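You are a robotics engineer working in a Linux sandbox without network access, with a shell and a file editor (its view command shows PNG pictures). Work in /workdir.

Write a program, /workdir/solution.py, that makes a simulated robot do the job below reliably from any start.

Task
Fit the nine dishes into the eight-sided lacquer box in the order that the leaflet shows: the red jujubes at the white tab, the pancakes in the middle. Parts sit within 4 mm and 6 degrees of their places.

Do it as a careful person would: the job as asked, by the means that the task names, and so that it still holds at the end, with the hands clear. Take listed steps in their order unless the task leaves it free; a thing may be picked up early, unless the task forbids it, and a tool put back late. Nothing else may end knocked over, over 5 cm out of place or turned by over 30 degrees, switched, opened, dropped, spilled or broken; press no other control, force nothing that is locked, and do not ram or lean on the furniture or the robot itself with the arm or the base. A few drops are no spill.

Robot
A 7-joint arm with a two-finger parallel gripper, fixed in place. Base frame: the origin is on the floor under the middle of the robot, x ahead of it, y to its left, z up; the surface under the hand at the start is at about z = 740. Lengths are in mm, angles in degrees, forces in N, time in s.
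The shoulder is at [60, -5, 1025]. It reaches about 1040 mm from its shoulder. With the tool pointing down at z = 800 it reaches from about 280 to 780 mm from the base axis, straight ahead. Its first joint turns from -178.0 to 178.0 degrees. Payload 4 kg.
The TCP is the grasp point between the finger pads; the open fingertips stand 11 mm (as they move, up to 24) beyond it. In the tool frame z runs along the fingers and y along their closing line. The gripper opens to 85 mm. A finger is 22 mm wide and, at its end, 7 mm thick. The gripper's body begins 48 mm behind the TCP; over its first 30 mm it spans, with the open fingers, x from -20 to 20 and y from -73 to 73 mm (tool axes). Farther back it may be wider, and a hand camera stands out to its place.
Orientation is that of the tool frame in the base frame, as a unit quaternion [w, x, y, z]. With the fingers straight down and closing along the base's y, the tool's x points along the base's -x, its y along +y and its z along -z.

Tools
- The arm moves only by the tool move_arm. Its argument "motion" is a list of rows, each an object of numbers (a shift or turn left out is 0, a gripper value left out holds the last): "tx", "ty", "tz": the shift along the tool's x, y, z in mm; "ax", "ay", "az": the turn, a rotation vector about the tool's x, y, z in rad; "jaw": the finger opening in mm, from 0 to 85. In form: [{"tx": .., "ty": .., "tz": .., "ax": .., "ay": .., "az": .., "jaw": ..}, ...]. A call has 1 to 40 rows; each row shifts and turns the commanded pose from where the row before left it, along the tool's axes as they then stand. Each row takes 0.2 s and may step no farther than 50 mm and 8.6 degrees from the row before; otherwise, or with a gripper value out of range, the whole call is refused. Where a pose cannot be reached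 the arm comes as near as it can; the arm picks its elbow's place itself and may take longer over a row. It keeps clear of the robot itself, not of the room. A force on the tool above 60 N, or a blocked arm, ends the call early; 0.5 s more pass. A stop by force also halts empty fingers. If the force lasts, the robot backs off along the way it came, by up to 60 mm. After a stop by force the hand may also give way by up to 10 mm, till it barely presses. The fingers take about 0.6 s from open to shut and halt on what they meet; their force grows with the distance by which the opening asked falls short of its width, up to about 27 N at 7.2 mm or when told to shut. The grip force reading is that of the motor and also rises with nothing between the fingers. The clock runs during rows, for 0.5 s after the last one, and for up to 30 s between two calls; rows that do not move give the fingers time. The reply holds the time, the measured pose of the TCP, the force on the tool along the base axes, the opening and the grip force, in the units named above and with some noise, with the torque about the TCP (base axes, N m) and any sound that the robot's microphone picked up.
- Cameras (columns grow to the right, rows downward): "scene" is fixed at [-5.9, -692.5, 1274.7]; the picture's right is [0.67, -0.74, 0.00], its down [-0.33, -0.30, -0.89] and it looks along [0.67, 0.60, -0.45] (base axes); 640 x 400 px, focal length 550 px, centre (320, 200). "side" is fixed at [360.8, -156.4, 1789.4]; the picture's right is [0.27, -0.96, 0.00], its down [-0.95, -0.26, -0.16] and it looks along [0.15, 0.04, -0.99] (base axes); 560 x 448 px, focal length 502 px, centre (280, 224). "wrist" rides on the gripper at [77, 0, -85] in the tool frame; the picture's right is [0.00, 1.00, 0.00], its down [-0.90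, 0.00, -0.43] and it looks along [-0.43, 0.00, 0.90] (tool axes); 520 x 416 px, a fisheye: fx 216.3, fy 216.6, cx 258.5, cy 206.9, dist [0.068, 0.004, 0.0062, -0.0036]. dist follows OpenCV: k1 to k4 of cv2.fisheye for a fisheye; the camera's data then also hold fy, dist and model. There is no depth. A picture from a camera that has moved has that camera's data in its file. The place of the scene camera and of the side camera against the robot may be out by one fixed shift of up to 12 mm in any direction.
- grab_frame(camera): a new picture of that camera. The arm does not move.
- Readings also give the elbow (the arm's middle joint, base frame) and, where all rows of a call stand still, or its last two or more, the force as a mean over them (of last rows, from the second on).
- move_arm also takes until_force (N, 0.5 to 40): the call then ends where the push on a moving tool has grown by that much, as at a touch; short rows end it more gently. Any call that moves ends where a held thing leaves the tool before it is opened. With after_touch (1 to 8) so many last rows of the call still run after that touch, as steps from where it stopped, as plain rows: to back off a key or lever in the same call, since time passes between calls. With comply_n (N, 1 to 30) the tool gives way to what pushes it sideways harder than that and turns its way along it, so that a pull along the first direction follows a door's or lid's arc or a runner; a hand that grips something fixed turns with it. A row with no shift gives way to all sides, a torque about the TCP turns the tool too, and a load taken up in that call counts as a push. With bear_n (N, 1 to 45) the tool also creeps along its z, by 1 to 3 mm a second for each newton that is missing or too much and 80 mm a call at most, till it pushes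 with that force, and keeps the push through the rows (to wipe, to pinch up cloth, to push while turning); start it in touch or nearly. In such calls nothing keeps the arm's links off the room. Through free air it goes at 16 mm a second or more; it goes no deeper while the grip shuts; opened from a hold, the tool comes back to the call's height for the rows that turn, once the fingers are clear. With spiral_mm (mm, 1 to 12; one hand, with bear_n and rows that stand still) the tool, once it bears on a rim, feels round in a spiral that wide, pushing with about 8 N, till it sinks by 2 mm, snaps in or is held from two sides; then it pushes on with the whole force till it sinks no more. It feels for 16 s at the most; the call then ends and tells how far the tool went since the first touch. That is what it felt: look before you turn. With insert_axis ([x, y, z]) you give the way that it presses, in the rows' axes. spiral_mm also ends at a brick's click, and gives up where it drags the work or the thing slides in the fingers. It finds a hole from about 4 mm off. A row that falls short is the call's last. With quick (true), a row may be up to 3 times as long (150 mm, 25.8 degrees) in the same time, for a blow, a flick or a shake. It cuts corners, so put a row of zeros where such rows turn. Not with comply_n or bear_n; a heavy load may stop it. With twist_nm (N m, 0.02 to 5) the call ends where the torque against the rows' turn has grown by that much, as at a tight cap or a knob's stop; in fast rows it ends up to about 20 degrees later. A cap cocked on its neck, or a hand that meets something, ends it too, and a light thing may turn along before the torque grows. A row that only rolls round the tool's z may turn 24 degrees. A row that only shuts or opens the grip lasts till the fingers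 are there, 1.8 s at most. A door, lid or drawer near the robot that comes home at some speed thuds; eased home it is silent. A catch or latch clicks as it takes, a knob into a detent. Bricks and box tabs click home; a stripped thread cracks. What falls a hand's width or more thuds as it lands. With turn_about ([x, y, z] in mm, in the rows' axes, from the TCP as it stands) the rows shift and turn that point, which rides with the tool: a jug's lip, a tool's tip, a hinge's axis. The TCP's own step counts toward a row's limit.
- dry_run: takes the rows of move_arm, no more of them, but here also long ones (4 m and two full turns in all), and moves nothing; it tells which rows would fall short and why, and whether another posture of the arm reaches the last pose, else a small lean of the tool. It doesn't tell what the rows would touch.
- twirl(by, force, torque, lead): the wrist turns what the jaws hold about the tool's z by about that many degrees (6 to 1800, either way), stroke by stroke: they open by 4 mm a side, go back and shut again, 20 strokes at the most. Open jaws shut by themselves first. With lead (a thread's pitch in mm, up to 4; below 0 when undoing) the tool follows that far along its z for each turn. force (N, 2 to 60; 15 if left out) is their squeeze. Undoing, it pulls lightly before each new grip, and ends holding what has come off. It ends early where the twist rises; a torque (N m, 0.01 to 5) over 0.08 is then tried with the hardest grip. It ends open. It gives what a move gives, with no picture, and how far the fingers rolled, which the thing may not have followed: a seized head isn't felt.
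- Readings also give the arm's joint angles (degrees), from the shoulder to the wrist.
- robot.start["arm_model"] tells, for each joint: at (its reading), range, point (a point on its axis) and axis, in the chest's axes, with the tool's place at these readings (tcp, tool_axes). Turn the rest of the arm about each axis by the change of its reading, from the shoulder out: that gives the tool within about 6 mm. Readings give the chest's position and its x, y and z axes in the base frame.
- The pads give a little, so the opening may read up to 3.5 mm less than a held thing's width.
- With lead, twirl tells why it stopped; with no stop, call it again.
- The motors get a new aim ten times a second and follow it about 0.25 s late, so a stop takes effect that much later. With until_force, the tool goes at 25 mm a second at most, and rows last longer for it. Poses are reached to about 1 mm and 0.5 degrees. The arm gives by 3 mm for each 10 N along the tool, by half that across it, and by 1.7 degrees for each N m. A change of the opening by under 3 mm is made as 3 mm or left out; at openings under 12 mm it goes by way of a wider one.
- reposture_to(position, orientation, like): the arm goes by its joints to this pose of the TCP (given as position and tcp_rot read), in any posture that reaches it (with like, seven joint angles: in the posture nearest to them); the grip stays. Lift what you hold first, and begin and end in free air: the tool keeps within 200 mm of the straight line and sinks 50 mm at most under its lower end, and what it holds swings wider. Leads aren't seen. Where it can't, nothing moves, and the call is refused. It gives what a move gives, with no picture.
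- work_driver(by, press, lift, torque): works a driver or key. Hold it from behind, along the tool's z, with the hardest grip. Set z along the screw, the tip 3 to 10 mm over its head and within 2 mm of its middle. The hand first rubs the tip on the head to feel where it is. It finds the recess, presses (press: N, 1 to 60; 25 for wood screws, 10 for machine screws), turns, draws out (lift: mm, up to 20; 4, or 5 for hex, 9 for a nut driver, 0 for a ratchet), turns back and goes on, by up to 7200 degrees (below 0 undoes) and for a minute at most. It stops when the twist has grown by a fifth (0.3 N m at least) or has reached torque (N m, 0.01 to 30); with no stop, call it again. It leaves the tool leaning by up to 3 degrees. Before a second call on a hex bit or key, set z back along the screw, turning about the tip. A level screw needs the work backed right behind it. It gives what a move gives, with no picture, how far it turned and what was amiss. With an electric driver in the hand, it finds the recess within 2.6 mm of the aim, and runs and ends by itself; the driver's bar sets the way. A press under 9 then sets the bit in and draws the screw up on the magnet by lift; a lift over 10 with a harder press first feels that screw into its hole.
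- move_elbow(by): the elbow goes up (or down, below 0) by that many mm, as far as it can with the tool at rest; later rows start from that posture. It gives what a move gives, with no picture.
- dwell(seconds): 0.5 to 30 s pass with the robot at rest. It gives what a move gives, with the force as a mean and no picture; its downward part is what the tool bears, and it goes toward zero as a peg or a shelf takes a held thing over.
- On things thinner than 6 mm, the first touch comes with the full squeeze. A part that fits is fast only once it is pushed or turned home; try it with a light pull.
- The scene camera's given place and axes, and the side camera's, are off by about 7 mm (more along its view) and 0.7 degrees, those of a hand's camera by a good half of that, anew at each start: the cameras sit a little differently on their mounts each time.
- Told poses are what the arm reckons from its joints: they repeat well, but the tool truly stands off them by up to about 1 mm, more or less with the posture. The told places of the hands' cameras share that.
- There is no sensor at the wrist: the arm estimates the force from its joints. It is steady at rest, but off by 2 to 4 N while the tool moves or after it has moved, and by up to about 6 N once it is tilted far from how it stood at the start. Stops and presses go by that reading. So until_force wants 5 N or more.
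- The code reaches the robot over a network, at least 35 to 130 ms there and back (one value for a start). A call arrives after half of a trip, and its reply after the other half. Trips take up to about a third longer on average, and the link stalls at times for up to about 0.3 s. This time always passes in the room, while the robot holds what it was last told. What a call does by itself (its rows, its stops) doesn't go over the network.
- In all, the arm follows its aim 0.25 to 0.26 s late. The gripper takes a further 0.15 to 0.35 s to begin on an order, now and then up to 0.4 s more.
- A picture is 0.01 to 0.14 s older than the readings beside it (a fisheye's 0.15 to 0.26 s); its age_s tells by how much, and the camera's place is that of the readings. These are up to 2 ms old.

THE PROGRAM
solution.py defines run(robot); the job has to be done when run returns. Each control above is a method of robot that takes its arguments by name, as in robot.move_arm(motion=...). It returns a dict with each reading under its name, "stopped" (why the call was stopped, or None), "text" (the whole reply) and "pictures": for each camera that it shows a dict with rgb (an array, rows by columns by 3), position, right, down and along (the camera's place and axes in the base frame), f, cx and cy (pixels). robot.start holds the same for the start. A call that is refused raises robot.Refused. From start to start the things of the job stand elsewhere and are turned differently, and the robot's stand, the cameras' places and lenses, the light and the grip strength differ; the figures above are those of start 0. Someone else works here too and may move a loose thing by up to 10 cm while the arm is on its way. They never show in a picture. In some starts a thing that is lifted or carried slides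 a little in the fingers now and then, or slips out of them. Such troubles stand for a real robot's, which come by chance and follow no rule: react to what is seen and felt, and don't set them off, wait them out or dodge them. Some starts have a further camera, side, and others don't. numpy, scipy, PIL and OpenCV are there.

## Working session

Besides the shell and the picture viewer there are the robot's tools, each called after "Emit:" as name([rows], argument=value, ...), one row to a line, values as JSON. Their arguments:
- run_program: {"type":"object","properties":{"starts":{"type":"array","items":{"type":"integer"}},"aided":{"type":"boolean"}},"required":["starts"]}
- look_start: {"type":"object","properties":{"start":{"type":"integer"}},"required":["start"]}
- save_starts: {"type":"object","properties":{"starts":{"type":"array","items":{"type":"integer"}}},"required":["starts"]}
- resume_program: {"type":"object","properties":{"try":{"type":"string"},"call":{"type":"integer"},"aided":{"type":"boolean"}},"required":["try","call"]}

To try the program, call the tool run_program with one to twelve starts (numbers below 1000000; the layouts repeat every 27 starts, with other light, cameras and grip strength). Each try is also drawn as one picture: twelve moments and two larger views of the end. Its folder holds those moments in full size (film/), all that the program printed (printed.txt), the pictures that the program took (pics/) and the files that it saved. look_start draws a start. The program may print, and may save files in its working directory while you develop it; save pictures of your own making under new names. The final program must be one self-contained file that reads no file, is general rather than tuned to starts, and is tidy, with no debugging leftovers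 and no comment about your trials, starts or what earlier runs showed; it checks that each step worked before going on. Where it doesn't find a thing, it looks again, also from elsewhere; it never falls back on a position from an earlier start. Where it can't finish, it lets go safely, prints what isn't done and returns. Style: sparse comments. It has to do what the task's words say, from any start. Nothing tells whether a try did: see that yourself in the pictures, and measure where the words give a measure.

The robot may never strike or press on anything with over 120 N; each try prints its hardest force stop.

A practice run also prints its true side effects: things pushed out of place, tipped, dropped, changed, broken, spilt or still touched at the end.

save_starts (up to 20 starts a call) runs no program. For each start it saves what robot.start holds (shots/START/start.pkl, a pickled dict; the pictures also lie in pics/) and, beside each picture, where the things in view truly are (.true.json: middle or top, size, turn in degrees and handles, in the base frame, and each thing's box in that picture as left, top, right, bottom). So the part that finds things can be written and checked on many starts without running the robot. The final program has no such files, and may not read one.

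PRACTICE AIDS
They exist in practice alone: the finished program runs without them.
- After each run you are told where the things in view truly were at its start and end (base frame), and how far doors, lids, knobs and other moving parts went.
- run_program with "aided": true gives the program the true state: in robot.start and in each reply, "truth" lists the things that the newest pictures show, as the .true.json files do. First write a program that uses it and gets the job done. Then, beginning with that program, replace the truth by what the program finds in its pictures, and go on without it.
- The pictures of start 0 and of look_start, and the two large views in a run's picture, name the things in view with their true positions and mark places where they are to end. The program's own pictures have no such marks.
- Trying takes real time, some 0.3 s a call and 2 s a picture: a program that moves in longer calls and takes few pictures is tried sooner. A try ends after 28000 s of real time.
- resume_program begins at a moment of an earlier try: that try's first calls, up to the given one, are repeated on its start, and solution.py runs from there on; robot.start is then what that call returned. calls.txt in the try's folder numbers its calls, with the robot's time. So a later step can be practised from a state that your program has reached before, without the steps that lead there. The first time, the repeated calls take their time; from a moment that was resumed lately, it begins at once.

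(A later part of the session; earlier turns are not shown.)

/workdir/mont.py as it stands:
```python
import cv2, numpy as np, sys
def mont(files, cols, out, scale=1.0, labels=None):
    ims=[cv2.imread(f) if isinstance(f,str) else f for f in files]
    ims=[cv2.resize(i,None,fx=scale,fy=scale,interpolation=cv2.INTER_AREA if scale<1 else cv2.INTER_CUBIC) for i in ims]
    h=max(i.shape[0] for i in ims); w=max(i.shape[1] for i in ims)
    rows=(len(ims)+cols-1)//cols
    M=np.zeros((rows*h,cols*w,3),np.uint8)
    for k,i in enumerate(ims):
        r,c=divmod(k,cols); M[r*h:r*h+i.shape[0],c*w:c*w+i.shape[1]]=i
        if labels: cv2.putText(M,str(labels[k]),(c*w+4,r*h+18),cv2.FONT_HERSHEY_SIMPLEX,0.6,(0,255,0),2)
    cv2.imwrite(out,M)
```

View /workdir/v/a.png

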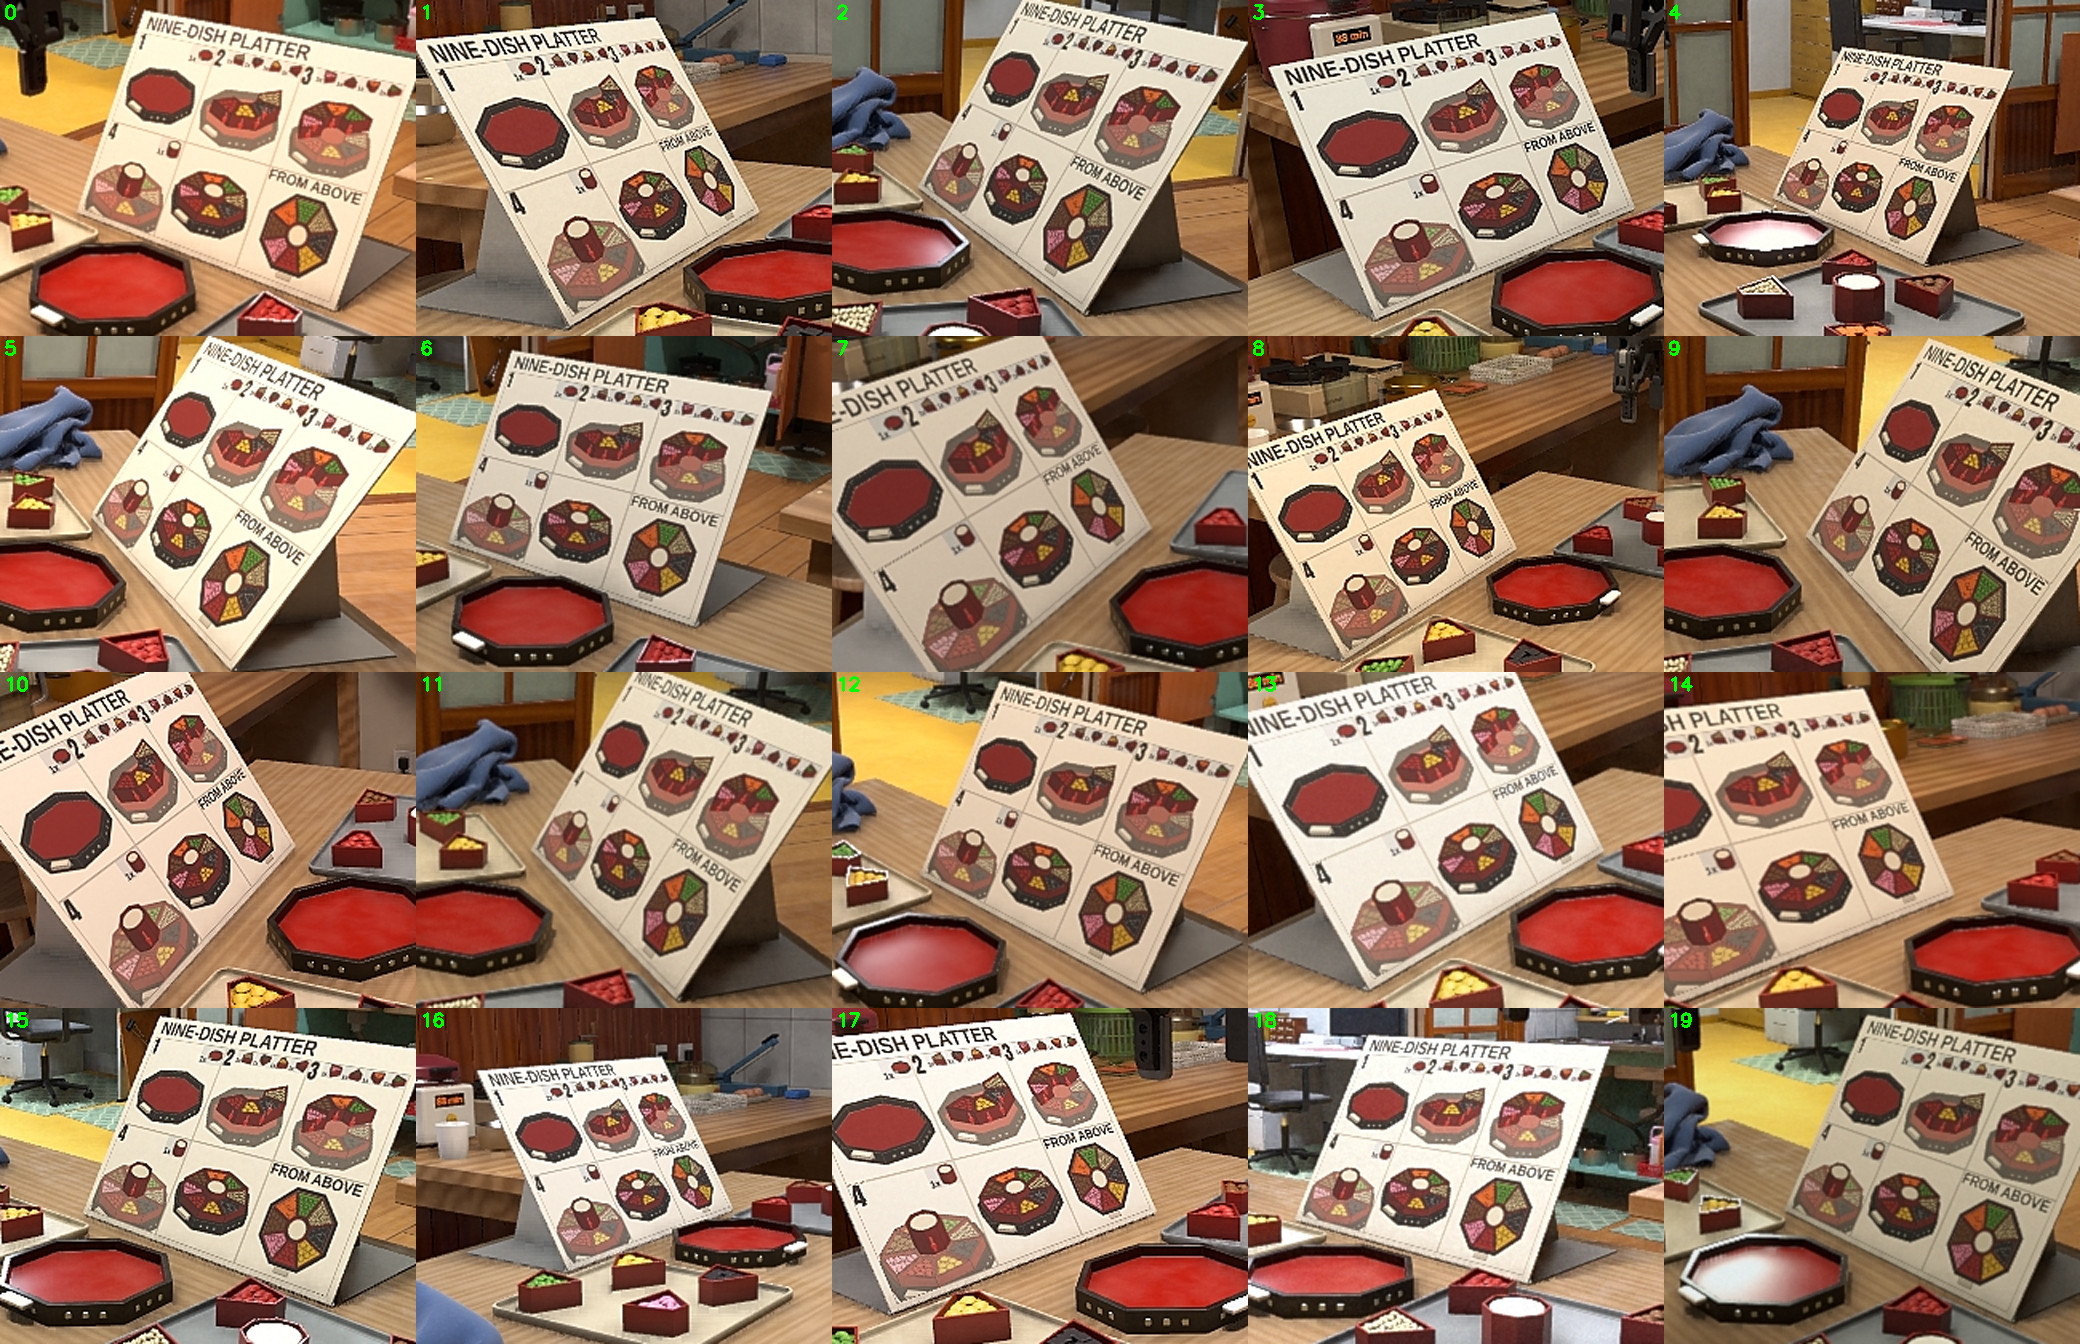

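View /workdir/v/b.png

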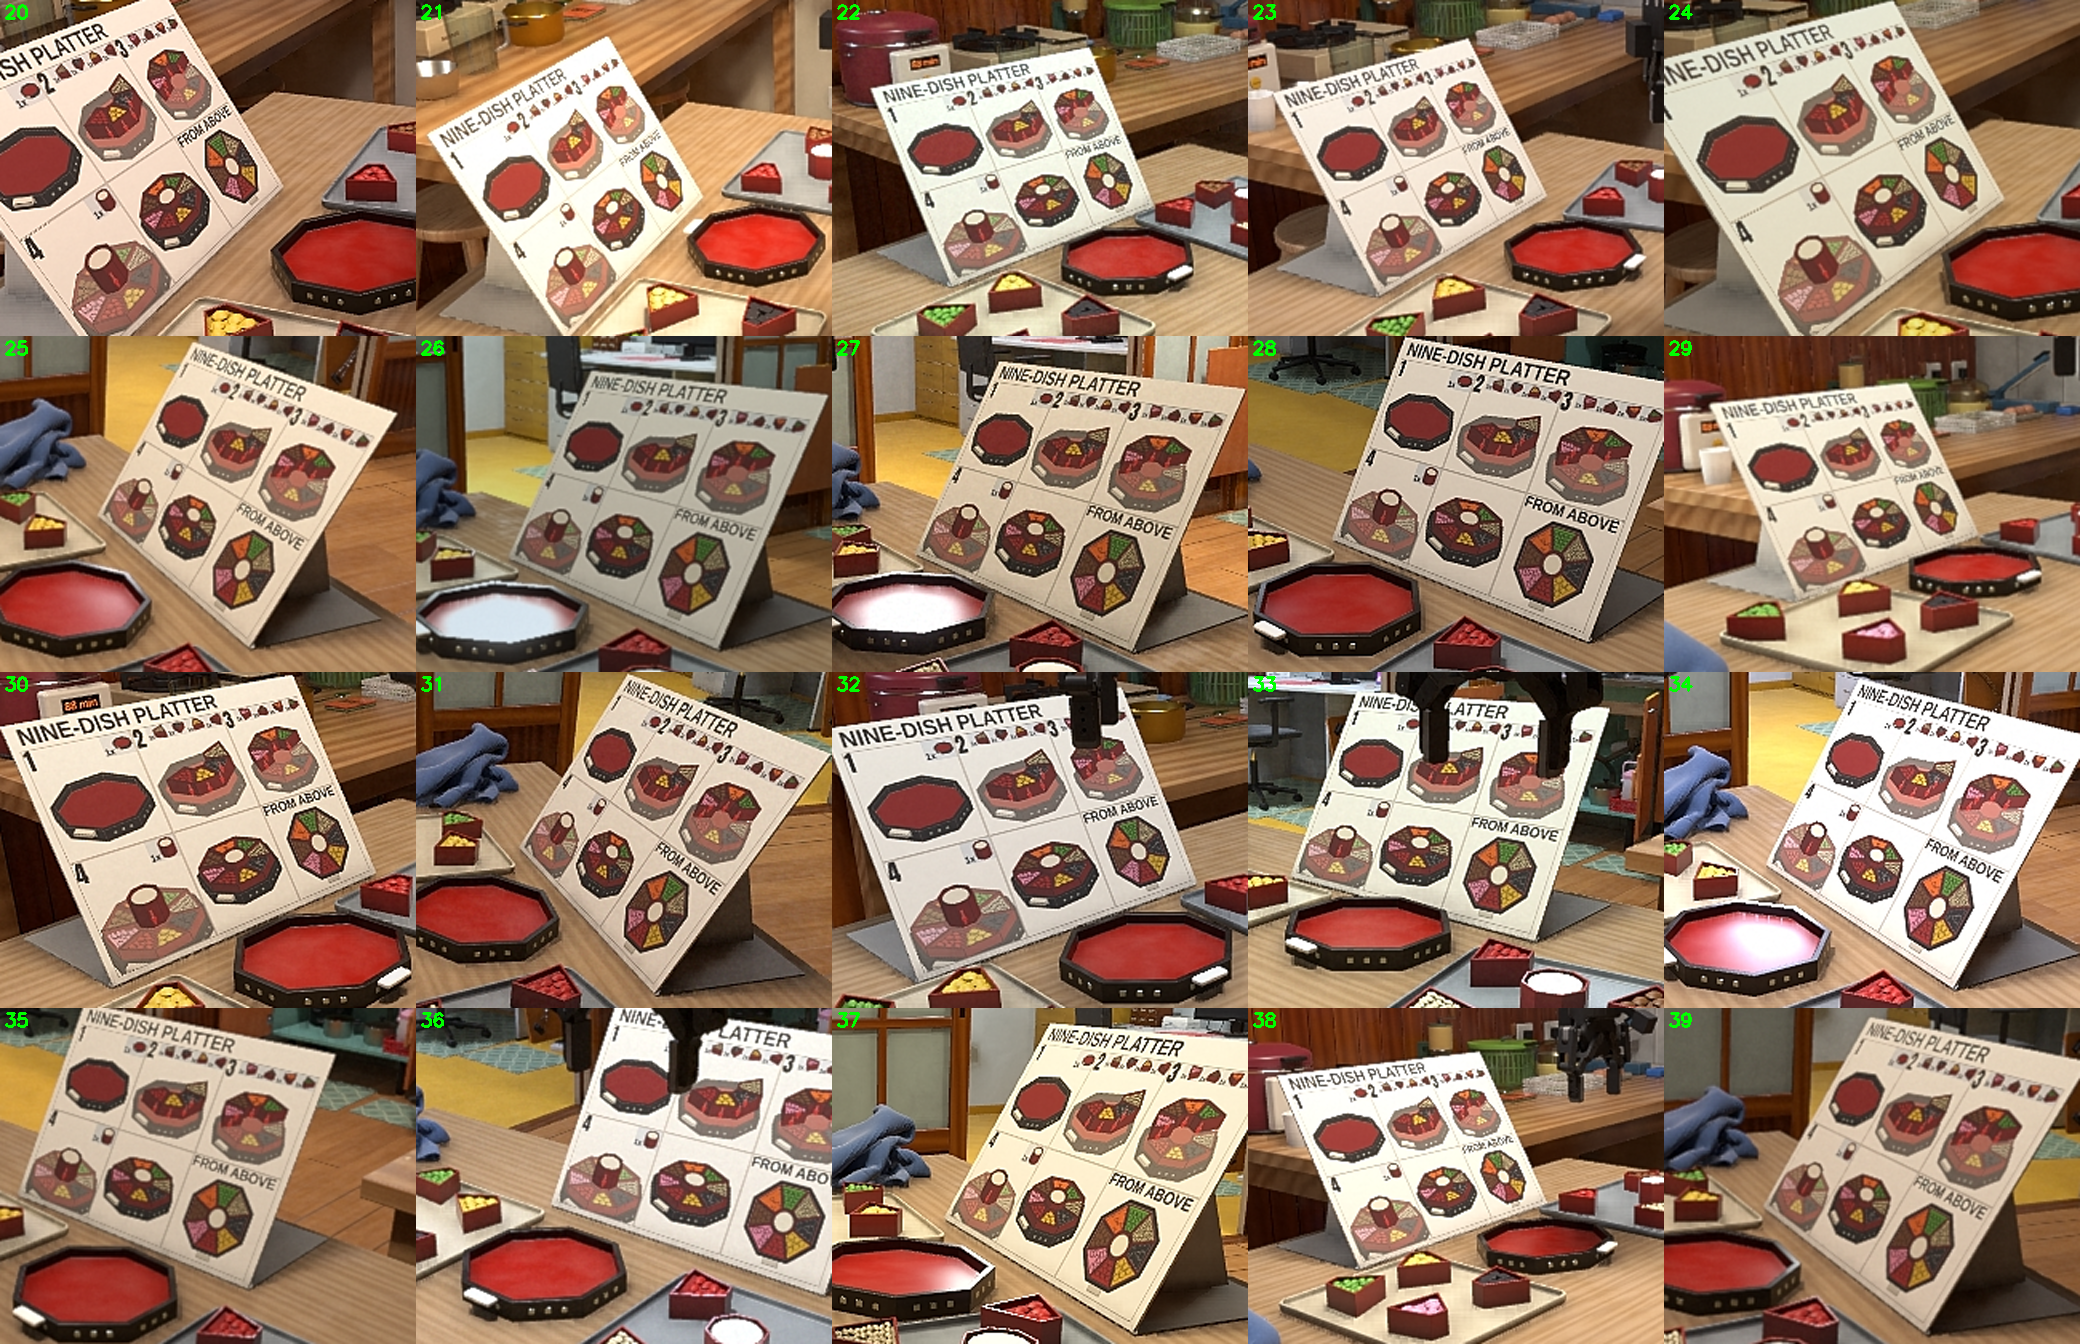

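View /workdir/runs/003_start21/pics/000_side.png

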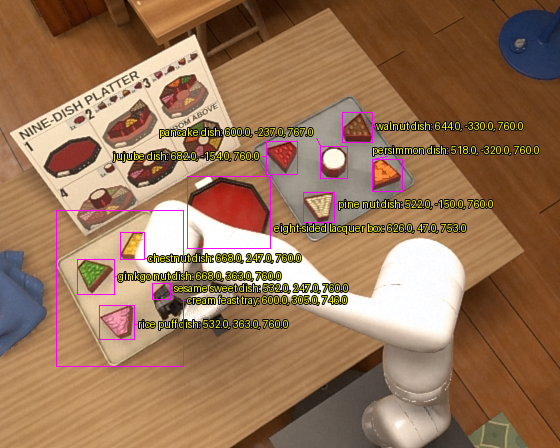

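```bash
cd /workdir; cat > solution.py <<'E'
import numpy as np, time, pickle
from scipy.spatial.transform import Rotation as Rot
def qR(q): return Rot.from_quat([q[1],q[2],q[3],q[0]]).as_matrix()
def down(yaw):
    c,s=np.cos(np.radians(yaw)),np.sin(np.radians(yaw))
    return np.array([[c,s,0],[s,-c,0],[0,0,-1.]])
def run(robot):
    st=robot.start
    T={t['name']:t for t in st['truth']}
    S={'p':np.array(st['position']),'R':qR(st['tcp_rot'])}
    def go(p,R,jaw=None,step=40,**kw):
        p=np.array(p,float)
        rv=Rot.from_matrix(S['R'].T@R).as_rotvec()
        n=int(max(1,np.ceil(np.linalg.norm(p-S['p'])/step),np.ceil(np.degrees(np.linalg.norm(rv))/8)))
        rows=[];Rc=S['R'];d=(p-S['p'])/n
        for i in range(n):
            t=Rc.T@d; r=dict(tx=t[0],ty=t[1],tz=t[2],ax=rv[0]/n,ay=rv[1]/n,az=rv[2]/n)
            if jaw is not None: r['jaw']=jaw
            rows.append({k:float(v) for k,v in r.items()}); Rc=Rc@Rot.from_rotvec(rv/n).as_matrix()
        t0=time.time()
        r=robot.move_arm(motion=rows,**kw)
        S['p'],S['R']=p,R
        e=Rot.from_matrix(R.T@qR(r['tcp_rot'])).as_rotvec(degrees=True)
        print('go',p,'err',np.round(np.array(r['position'])-p,2),np.round(e,2),r['joint angles'],r['stopped'],list(r['pictures']),r['time_s'],r['wrist_force'],r['width'],round(time.time()-t0,1))
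        return r
    def shot():
        t0=time.time()
        r=robot.grab_frame(camera='wrist'); c=r['pictures']['wrist']
        R=qR(r['tcp_rot']) if 'tcp_rot' in r else S['R']
        print('shot',r.get('position'),r.get('time_s'),c['age_s'],round(time.time()-t0,1))
        return r
    b=np.array(T['eight-sided lacquer box']['centre'])
    r=go([b[0]-30,b[1],900],down(180)); print(r['text']); print(r.keys())
    r=shot(); print(r['text'])
    r=robot.dwell(seconds=0.5); print(r['text'])
    shot()
    go([b[0]+30,b[1],830],down(180)); shot()
    go([b[0]+30,b[1],830],down(-90)); shot()
    go([b[0],b[1],830],down(-10)); shot()
    for n in ['pine nut dish','jujube dish','pancake dish']:
        t=T[n]; c=t['centre']
        go([c[0],c[1],850],down(t['yaw'] if n!='pine nut dish' else t['yaw']-180)); shot()
        go([c[0],c[1],t['foot_top_z'][1]+25],down(t['yaw'] if n!='pine nut dish' else t['yaw']-180)); shot()
        go([c[0],c[1],850],S['R'])
    for j in [70,60,56,40,20,0]:
        go(S['p'],S['R'],jaw=j); shot()
    r=robot.dry_run(motion=[dict(tx=0,ty=0,tz=0,az=3.0)]); print(r['text'], r.keys())
    r=robot.dry_run(motion=[dict(tx=300,ty=0,tz=0)]); print(r['text'])
    r=robot.dry_run(motion=[dict(tx=0,ty=-300,tz=0)]); print(r['text'])
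    r=robot.dry_run(motion=[dict(tx=0,ty=300,tz=0)]); print(r['text'])
E
```

```text
(no output)
```

Emit:
run_program(starts=[27], aided=true)

```text
start 27: the program ran to its end; ended at 32 s after 41 calls; force stops 0; side effects: none; picture: runs/004_start27/film.png
truly, at the start (base frame, mm): eight-sided lacquer box middle [630.0, -43.0, 753.0], turned -90.0 degrees; jujube dish middle [690.0, -238.0, 760.0], turned -169.0 degrees; chestnut dish middle [672.0, 139.0, 760.0], turned -128.0 degrees; sesame sweet dish middle [536.0, 146.0, 760.0], turned -13.0 degrees; pine nut dish middle [530.0, -242.0, 760.0], turned 71.0 degrees; ginkgo nut dish middle [709.0, 231.0, 760.0], turned -92.0 degrees; persimmon dish middle [534.0, -411.0, 760.0], turned -99.0 degrees; walnut dish middle [668.0, -421.0, 760.0], turned -142.0 degrees; rice puff dish middle [542.0, 262.0, 760.0], turned 77.0 degrees; pancake dish middle [612.0, -325.0, 767.0], turned -79.0 degrees; grey feast tray middle [612.0, -325.0, 746.0], turned -89.0 degrees; cream feast tray middle [607.0, 200.0, 746.0], turned -93.0 degrees; platter leaflet middle [872.0, -50.0, 873.0], turned -89.0 degrees
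truly, at the end (base frame, mm): eight-sided lacquer box middle [630.0, -43.0, 753.0], turned -90.0 degrees; jujube dish middle [690.0, -238.0, 760.0], turned -169.0 degrees; chestnut dish middle [672.0, 139.0, 760.0], turned -128.0 degrees; sesame sweet dish middle [536.0, 146.0, 760.0], turned -13.0 degrees; pine nut dish middle [530.0, -242.0, 760.0], turned 71.0 degrees; ginkgo nut dish middle [709.0, 231.0, 760.0], turned -92.0 degrees; persimmon dish middle [534.0, -411.0, 760.0], turned -99.0 degrees; walnut dish middle [668.0, -421.0, 760.0], turned -142.0 degrees; rice puff dish middle [542.0, 262.0, 760.0], turned 77.0 degrees; pancake dish middle [612.0, -325.0, 767.0], turned -79.0 degrees; grey feast tray middle [612.0, -325.0, 746.0], turned -89.0 degrees; platter leaflet middle [872.0, -50.0, 873.0], turned -89.0 degrees
ne [] 16.9 [-0.9, -0.8, -0.5] 85.3 0.8
shot None None 0.248 0.9
go [ 690. -238.  801.] err [ 0.   0.1 -1.2] [0.   0.   0.09] [-9.2, 65.8, 35.5, 46.6, -33.2, 75.1, -133.9] None [] 18.0 [-1.9, 0.2, 1.3] 85.3 0.4
shot None None 0.243 0.9
go [ 690. -238.  850.] err [-0.2 -0.3 -1. ] [0.   0.   0.09] [-9.7, 62.9, 36.1, 43.4, -32.1, 80.6, -135.1] None [] 19.0 [-2.9, 1.0, -1.3] 85.3 0.4
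go [ 612. -325.  850.] err [-0.1  0.3 -0.4] [-0.16 -0.02 -0.2 ] [-23.2, 55.6, 18.2, 55.1, -15.6, 71.5, -39.9] None [] 21.9 [0.4, 0.0, -0.2] 85.3 1.2
shot None None 0.238 0.8
go [ 612. -325.  815.] err [-0.4  0.  -1. ] [-0.32 -0.03 -0.03] [-23.2, 57.8, 17.9, 57.2, -16.1, 67.4, -39.6] None [] 22.9 [-2.0, -0.9, 0.5] 85.3 0.4
shot None None 0.25 0.7
go [ 612. -325.  850.] err [-0.5  0.1 -1.7] [-0.34  0.13 -0.03] [-23.2, 55.6, 18.2, 55.3, -15.6, 71.3, -40.1] None [] 23.8 [-1.3, 0.3, -0.5] 85.3 0.5
go [ 612. -325.  850.] err [ 0.   0.  -0.5] [-0.18  0.15 -0.03] [-23.2, 55.5, 18.3, 55.2, -15.6, 71.4, -40.1] None [] 24.9 [-1.1, -0.1, 1.0] 69.9 0.5
shot None None 0.258 0.7
go [ 612. -325.  850.] err [ 0.   0.  -0.6] [-0.18  0.15 -0.03] [-23.2, 55.5, 18.3, 55.2, -15.6, 71.4, -40.1] None [] 26.2 [-1.2, 0.0, 0.9] 59.9 0.5
shot None None 0.253 0.8
go [ 612. -325.  850.] err [ 0.   0.  -0.6] [-0.18  0.15 -0.03] [-23.2, 55.5, 18.3, 55.2, -15.6, 71.4, -40.1] None [] 27.5 [-1.3, 0.0, 0.9] 55.9 0.6
shot None None 0.258 0.8
go [ 612. -325.  850.] err [ 0.   0.  -0.6] [-0.18  0.15 -0.03] [-23.2, 55.5, 18.3, 55.2, -15.6, 71.4, -40.1] None [] 28.9 [-1.1, -0.1, 1.0] 40.0 0.6
shot None None 0.253 1.0
go [ 612. -325.  850.] err [ 0.   0.  -0.6] [-0.18  0.15 -0.03] [-23.2, 55.5, 18.3, 55.2, -15.6, 71.4, -40.1] None [] 30.2 [-1.2, -0.1, 1.1] 20.0 0.5
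shot None None 0.258 0.8
go [ 612. -325.  850.] err [ 0.   0.  -0.6] [-0.18  0.15 -0.03] [-23.2, 55.5, 18.3, 55.2, -15.6, 71.4, -40.1] None [] 31.6 [-1.2, -0.1, 0.9] 0.0 0.6
shot None None 0.263 1.0
would fall short: row 1 (row 1: joint 7 at its end (1 is at the shoulder); short by 2.0 mm and 13.0 degrees; another posture of the arm reaches the last pose) dict_keys(['stopped', 'text', 'would fall short', 'truth', 'pictures'])
would fall short: row 1 (row 1: joint 4 at its end (1 is at the shoulder); short by 181.0 mm and 0.0 degrees; no clear posture reaches the last pose from here)
would fall short: row 1 (row 1: joint 4 at its end (1 is at the shoulder); short by 192.0 mm and 0.0 degrees; no clear posture reaches the last pose from here)
every row is in reach
```

```bash
cd /workdir; head -c 5000 runs/004_start27/printed.txt; ls runs/004_start27 runs/004_start27/pics; head -20 runs/004_start27/calls.txt; python3 -c "
from mont import mont; import glob
f=sorted(glob.glob('runs/004_start27/pics/*wrist.png'))
mont(f[2:14],4,'v/a.png',1,[x[-13:-10] for x in f[2:14]])"
```

```text
go [600. -43. 900.] err [ 0.2 -0.2 -0.3] [ 0.  0. -0.] [17.7, 42.9, 41.1, 79.8, -28.8, 68.0, -153.6] None [] 1.4 [-1.9, -0.6, 0.3] 85.3 0.6
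time_s: 1.4
position: [600.2, -43.2, 899.7]
tcp_rot: [0.0, 0.0, 1.0, 0.0]
wrist_force: [-1.9, -0.6, 0.3]
torque: [0.24, -0.16, 0.04]
width: 85.3
grasp_force: 0.0
joint angles: [17.7, 42.9, 41.1, 79.8, -28.8, 68.0, -153.6]
elbow: [338.2, 81.3, 1330.0]
joints allow a turn about the tool's z of: [40.0, -360.0]
chest position: [-0.0, -0.1, 1024.9]
chest axes: [[1.0, 0.0, 0.0001], [0.0, 1.0, 0.0], [-0.0001, 0.0, 1.0]]
dict_keys(['stopped', 'text', 'time_s', 'position', 'tcp_rot', 'wrist_force', 'torque', 'width', 'grasp_force', 'joint angles', 'elbow', "joints allow a turn about the tool's z of", 'chest position', 'chest axes', 'truth', 'pictures'])
shot None None 0.244 1.3
taken
time_s: 2.5
position: [600.0, -43.2, 899.6]
tcp_rot: [0.0, 0.0, 1.0, 0.0]
wrist_force: [-2.1, -0.7, -0.3]
mean force: [-2.15, -0.7, -0.3]
torque: [0.22, -0.12, 0.0]
width: 85.3
grasp_force: 0.1
joint angles: [17.7, 42.9, 41.1, 79.8, -28.8, 67.9, -153.5]
elbow: [338.2, 81.3, 1330.0]
chest position: [0.1, -0.1, 1024.9]
chest axes: [[1.0, 0.0, 0.0], [0.0, 1.0, 0.0], [0.0, 0.0, 1.0]]
shot None None 0.263 0.7
go [660. -43. 830.] err [-0.2 -0.4 -0.4] [ 0.    0.23 -0.  ] [13.5, 54.7, 38.1, 68.8, -33.0, 67.2, -155.0] None [] 3.8 [-1.5, 0.1, 1.0] 85.3 0.5
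shot None None 0.234 0.7
go [660. -43. 830.] err [-0.1 -0.8  0.1] [-0.08  0.24  0.  ] [4.3, 51.3, 17.5, 68.3, -15.1, 62.6, -76.1] None [] 6.8 [-0.9, -1.1, -0.3] 85.3 1.2
shot None None 0.237 1.2
go [630. -43. 830.] err [-0.5 -0.8 -0.5] [-0.34  0.03 -0.13] [-5.5, 47.2, -2.2, 76.0, 2.3, 56.9, -7.1] None [] 9.5 [-1.4, -0.4, 0.1] 85.3 1.1
shot None None 0.254 0.9
go [ 530. -242.  850.] err [-0.5  0.2 -0.2] [-0.35 -0.11  0.22] [-13.7, 42.0, 23.5, 85.7, -18.6, 56.5, -67.1] None [] 12.7 [-1.2, -0.5, -0.2] 85.3 1.2
shot None None 0.257 1.1
go [ 530. -242.  801.] err [-0.4 -0.4 -0.4] [-0.32  0.05 -0.04] [-14.5, 46.2, 22.0, 87.9, -20.5, 50.2, -65.4] None [] 13.7 [-0.7, -1.5, 0.5] 85.3 0.5
shot None None 0.252 0.7
go [ 530. -242.  850.] err [-0.1  0.3 -0.8] [-0.16  0.03 -0.04] [-13.5, 42.0, 23.6, 85.9, -18.7, 56.2, -66.8] None [] 14.8 [-3.4, 0.9, 0.5] 85.3 0.5
go [ 690. -238.  850.] err [-0.1 -1.1 -0.7] [-0.27  0.43  0.33] [-10.0, 63.4, 36.4, 42.2, -32.4, 81.7, -135.5] None [] 16.9 [-0.9, -0.8, -0.5] 85.3 0.8
shot None None 0.248 0.9
go [ 690. -238.  801.] err [ 0.   0.1 -1.2] [0.   0.   0.09] [-9.2, 65.8, 35.5, 46.6, -33.2, 75.1, -133.9] None [] 18.0 [-1.9, 0.2, 1.3] 85.3 0.4
shot None None 0.243 0.9
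go [ 690. -238.  850.] err [-0.2 -0.3 -1. ] [0.   0.   0.09] [-9.7, 62.9, 36.1, 43.4, -32.1, 80.6, -135.1] None [] 19.0 [-2.9, 1.0, -1.3] 85.3 0.4
go [ 612. -325.  850.] err [-0.1  0.3 -0.4] [-0.16 -0.02 -0.2 ] [-23.2, 55.6, 18.2, 55.1, -15.6, 71.5, -39.9] None [] 21.9 [0.4, 0.0, -0.2] 85.3 1.2
shot None None 0.238 0.8
go [ 612. -325.  815.] err [-0.4  0.  -1. ] [-0.32 -0.03 -0.03] [-23.2, 57.8, 17.9, 57.2, -16.1, 67.4, -39.6] None [] 22.9 [-2.0, -0.9, 0.5] 85.3 0.4
shot None None 0.25 0.7
go [ 612. -325.  850.] err [-0.5  0.1 -1.7] [-0.34  0.13 -0.03] [-23.2, 55.6, 18.2, 55.3, -15.6, 71.3, -40.1] None [] 23.8 [-1.3, 0.3, -0.5] 85.3 0.5
go [ 612. -325.  850.] err [ 0.   0.  -0.5] [-0.18  0.15 -0.03] [-23.2, 55.5, 18.3, 55.2, -15.6, 71.4, -40.1] None [] 24.9 [-1.1, -0.1, 1.0] 69.9 0.5
shot None None 0.258 0.7
go [ 612. -325.  850.] err [ 0.   0.  -0.6] [-0.18  0.15 -0.03] [-23.2, 55.5, 18.3, 55.2, -15.6, 71.4, -40.1] None [] 26.2 [-1.2, 0.0, 0.9] 59.9 0.5
shot None None 0.253 0.8
go [ 612. -325.  850.] err [ 0.   0.  -0.6] [-0.18  0.15 -0.03] [-23.2, 55.5, 18.3, 55.2, -15.6, 71.4, -40.1] None [] 27.5 [-1.3, 0.0, 0.9] 55.9 0.6
shot None None 0.258 0.8
go [ 612. -325.  850.] err [ 0.   0.  -0.6] [-0.18  0.15 -0.03] [-23.2, 55.5, 18.3, 55.2, -15.6, 71.4, -40.1] None [] 28.9 [-1.1, -0.1, 1.0] 40.0 0.6
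shot None None 0.253 1.0
go [ 612. -325.  850.] err [ 0.   0.  -0.6] [-0.18  0.15 -0.03] [-23.2, 55.5, 18.3, 55.2, -15.6, 71.4, -40.1] None [] 30.2 [-1.2, -0.1, 1.1] 20.0 0.5
shot None None 0.258 0.8
go [ 612. -325.  850.] err [ 0.   0.  -0.6] [-0.18  0.15 -0.03] [-23.2, 55.5, 18.3, 55.2, -15.6, 71.4, -40.1] None [] 31.6 [-1.2, -0.1, 0.9] 0.0 0.6
shot None None 0.263 1.0
would fall short: row 1 (row 1: joint 7 at its end (1 is at the shoulder); short by 2.0 mm and 13.0 degrees; another posture of the arm reaches the last pose) dict_keys(['stopped', 'text', 'would fall short', 'truth', 'pictures'])
would fall short: row 1 (row 1: joint 4 at its end (1 is at the shoulder); short by 181.0 mm and 0.0 degrees; no clear posture reaches the last pose from here)
would fall short: row 1 (row 1: joint 4 at its end (1 is at the shoulder); short by 192.0 mm and 0.0 degrees; no clear posture reaches the last pose from here)
every row is in reach
runs/004_start27:
calls.txt
film
film.png
pics
printed.txt
solution.py

runs/004_start27/pics:
000_scene.json
000_scene.png
000_side.json
000_side.png
000_wrist.json
000_wrist.png
002_wrist.json
002_wrist.png
004_wrist.json
004_wrist.png
006_wrist.json
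006_wrist.png
009_wrist.json
009_wrist.png
011_wrist.json
011_wrist.png
014_wrist.json
014_wrist.png
016_wrist.json
016_wrist.png
019_wrist.json
019_wrist.png
022_wrist.json
022_wrist.png
025_wrist.json
025_wrist.png
027_wrist.json
027_wrist.png
031_wrist.json
031_wrist.png
033_wrist.json
033_wrist.png
035_wrist.json
035_wrist.png
038_wrist.json
038_wrist.png
040_wrist.json
040_wrist.png
042_wrist.json
042_wrist.png
1 1.4 s move_arm
2 1.5 s grab_frame
3 2.5 s dwell
4 2.6 s grab_frame
5 3.8 s move_arm
6 3.9 s grab_frame
7 6.8 s move_arm
8 6.9 s grab_frame
9 9.5 s move_arm
10 9.5 s grab_frame
11 12.7 s move_arm
12 12.8 s grab_frame
13 13.7 s move_arm
14 13.8 s grab_frame
15 14.8 s move_arm
16 16.9 s move_arm
17 17.0 s grab_frame
18 18.0 s move_arm
19 18.0 s grab_frame
20 19.0 s move_arm
```

View /workdir/v/a.png

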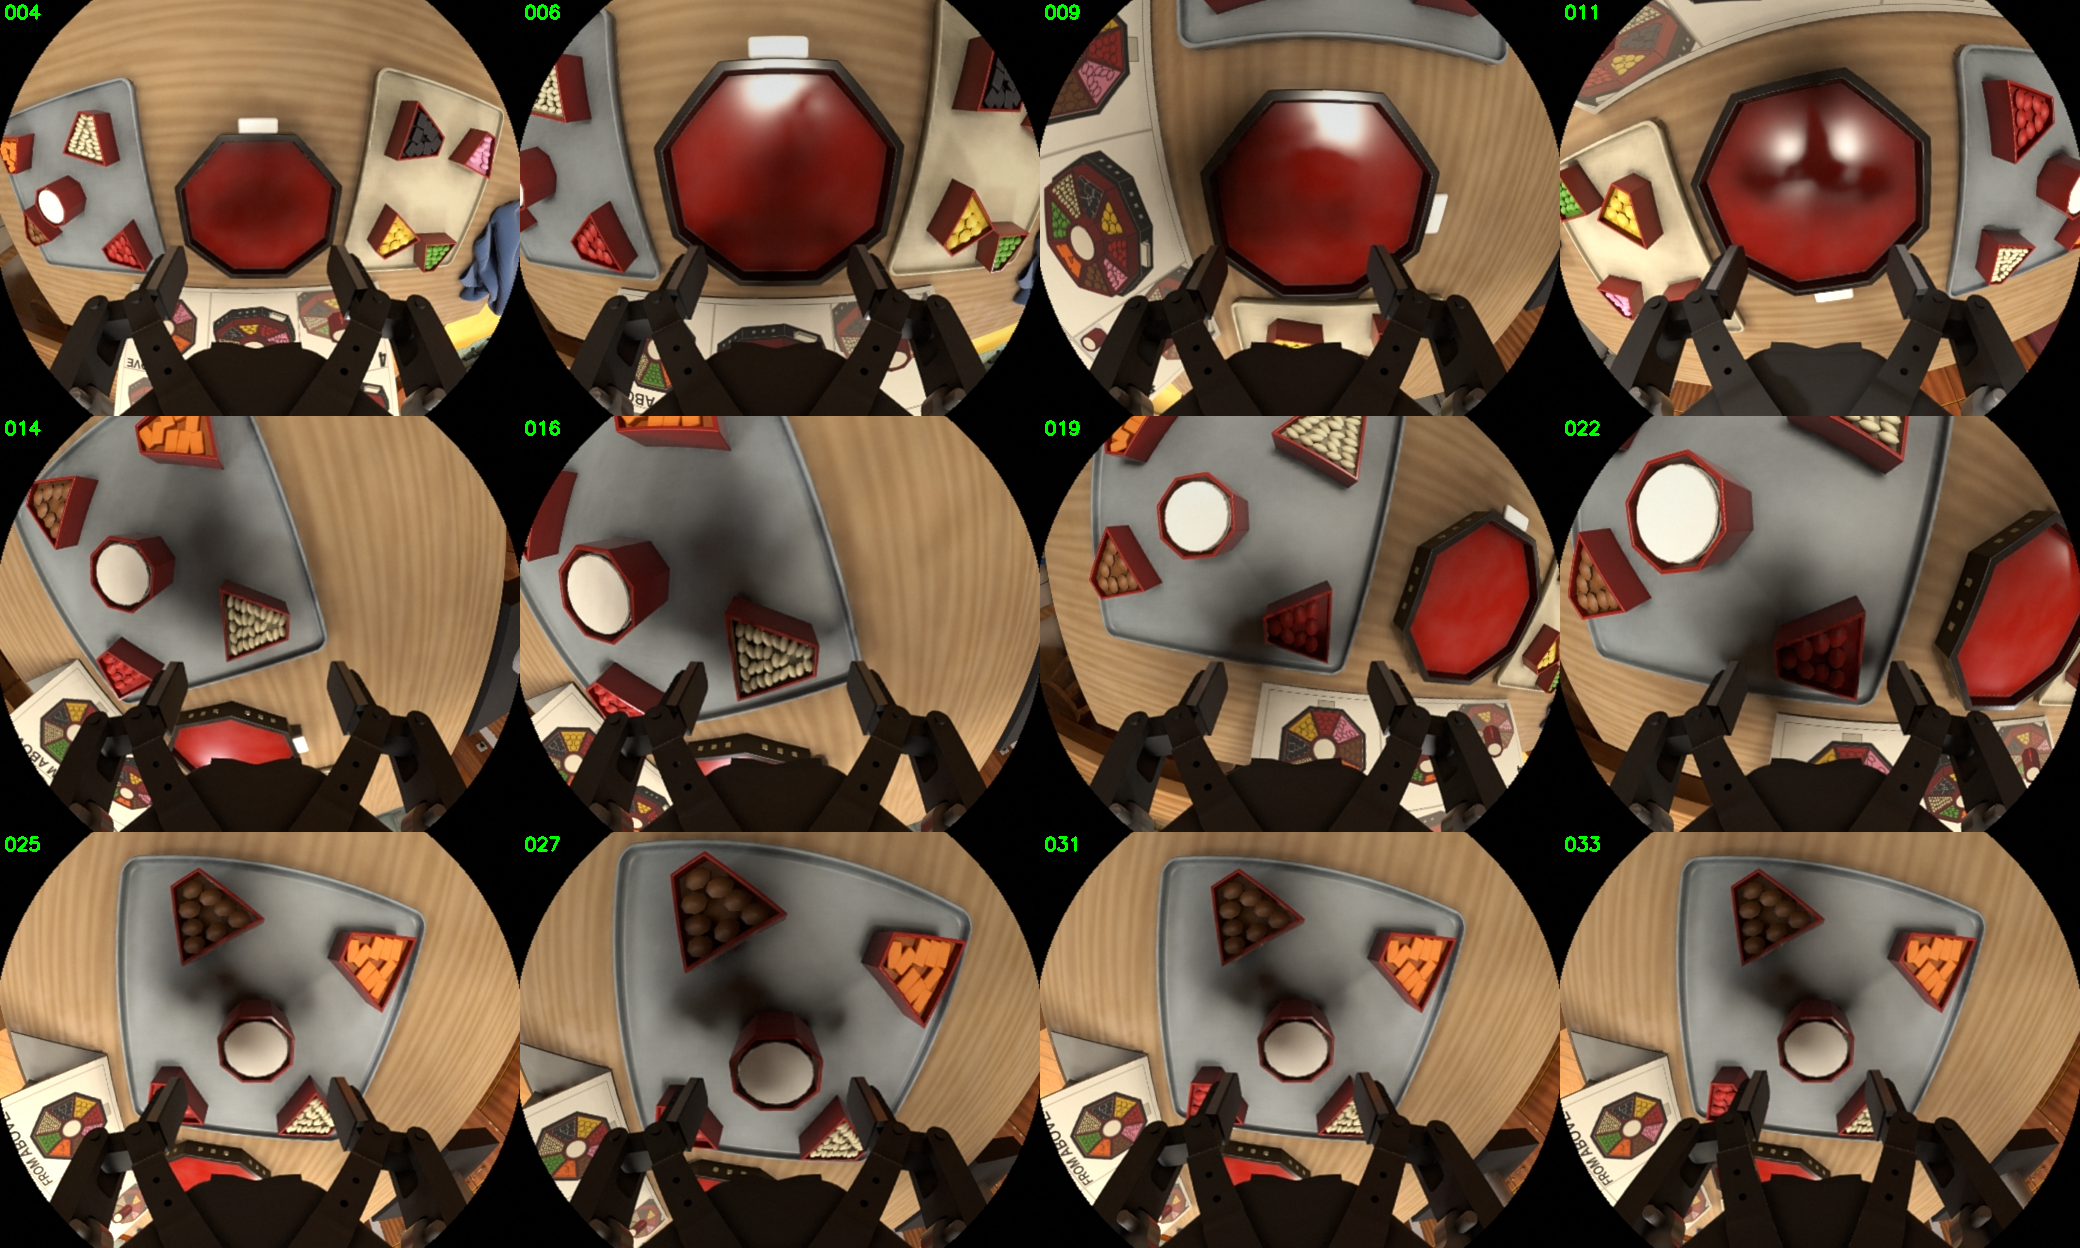

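```bash
cd /workdir; python3 -c "
import cv2,numpy as np
from mont import mont
def g(n,x0,y0,x1,y1,s):
    im=cv2.imread(f'runs/004_start27/pics/{n:03d}_wrist.png')[y0:y1,x0:x1]
    im=(255*(im/255.)**0.6).astype(np.uint8)
    return cv2.resize(im,None,fx=s,fy=s,interpolation=cv2.INTER_CUBIC)
mont([g(16,20,100,340,310,3),g(27,130,10,450,300,3),g(6,120,20,400,300,3),g(42,130,170,390,416,3)],2,'v/a.png')"
```

```text
(no output)
```

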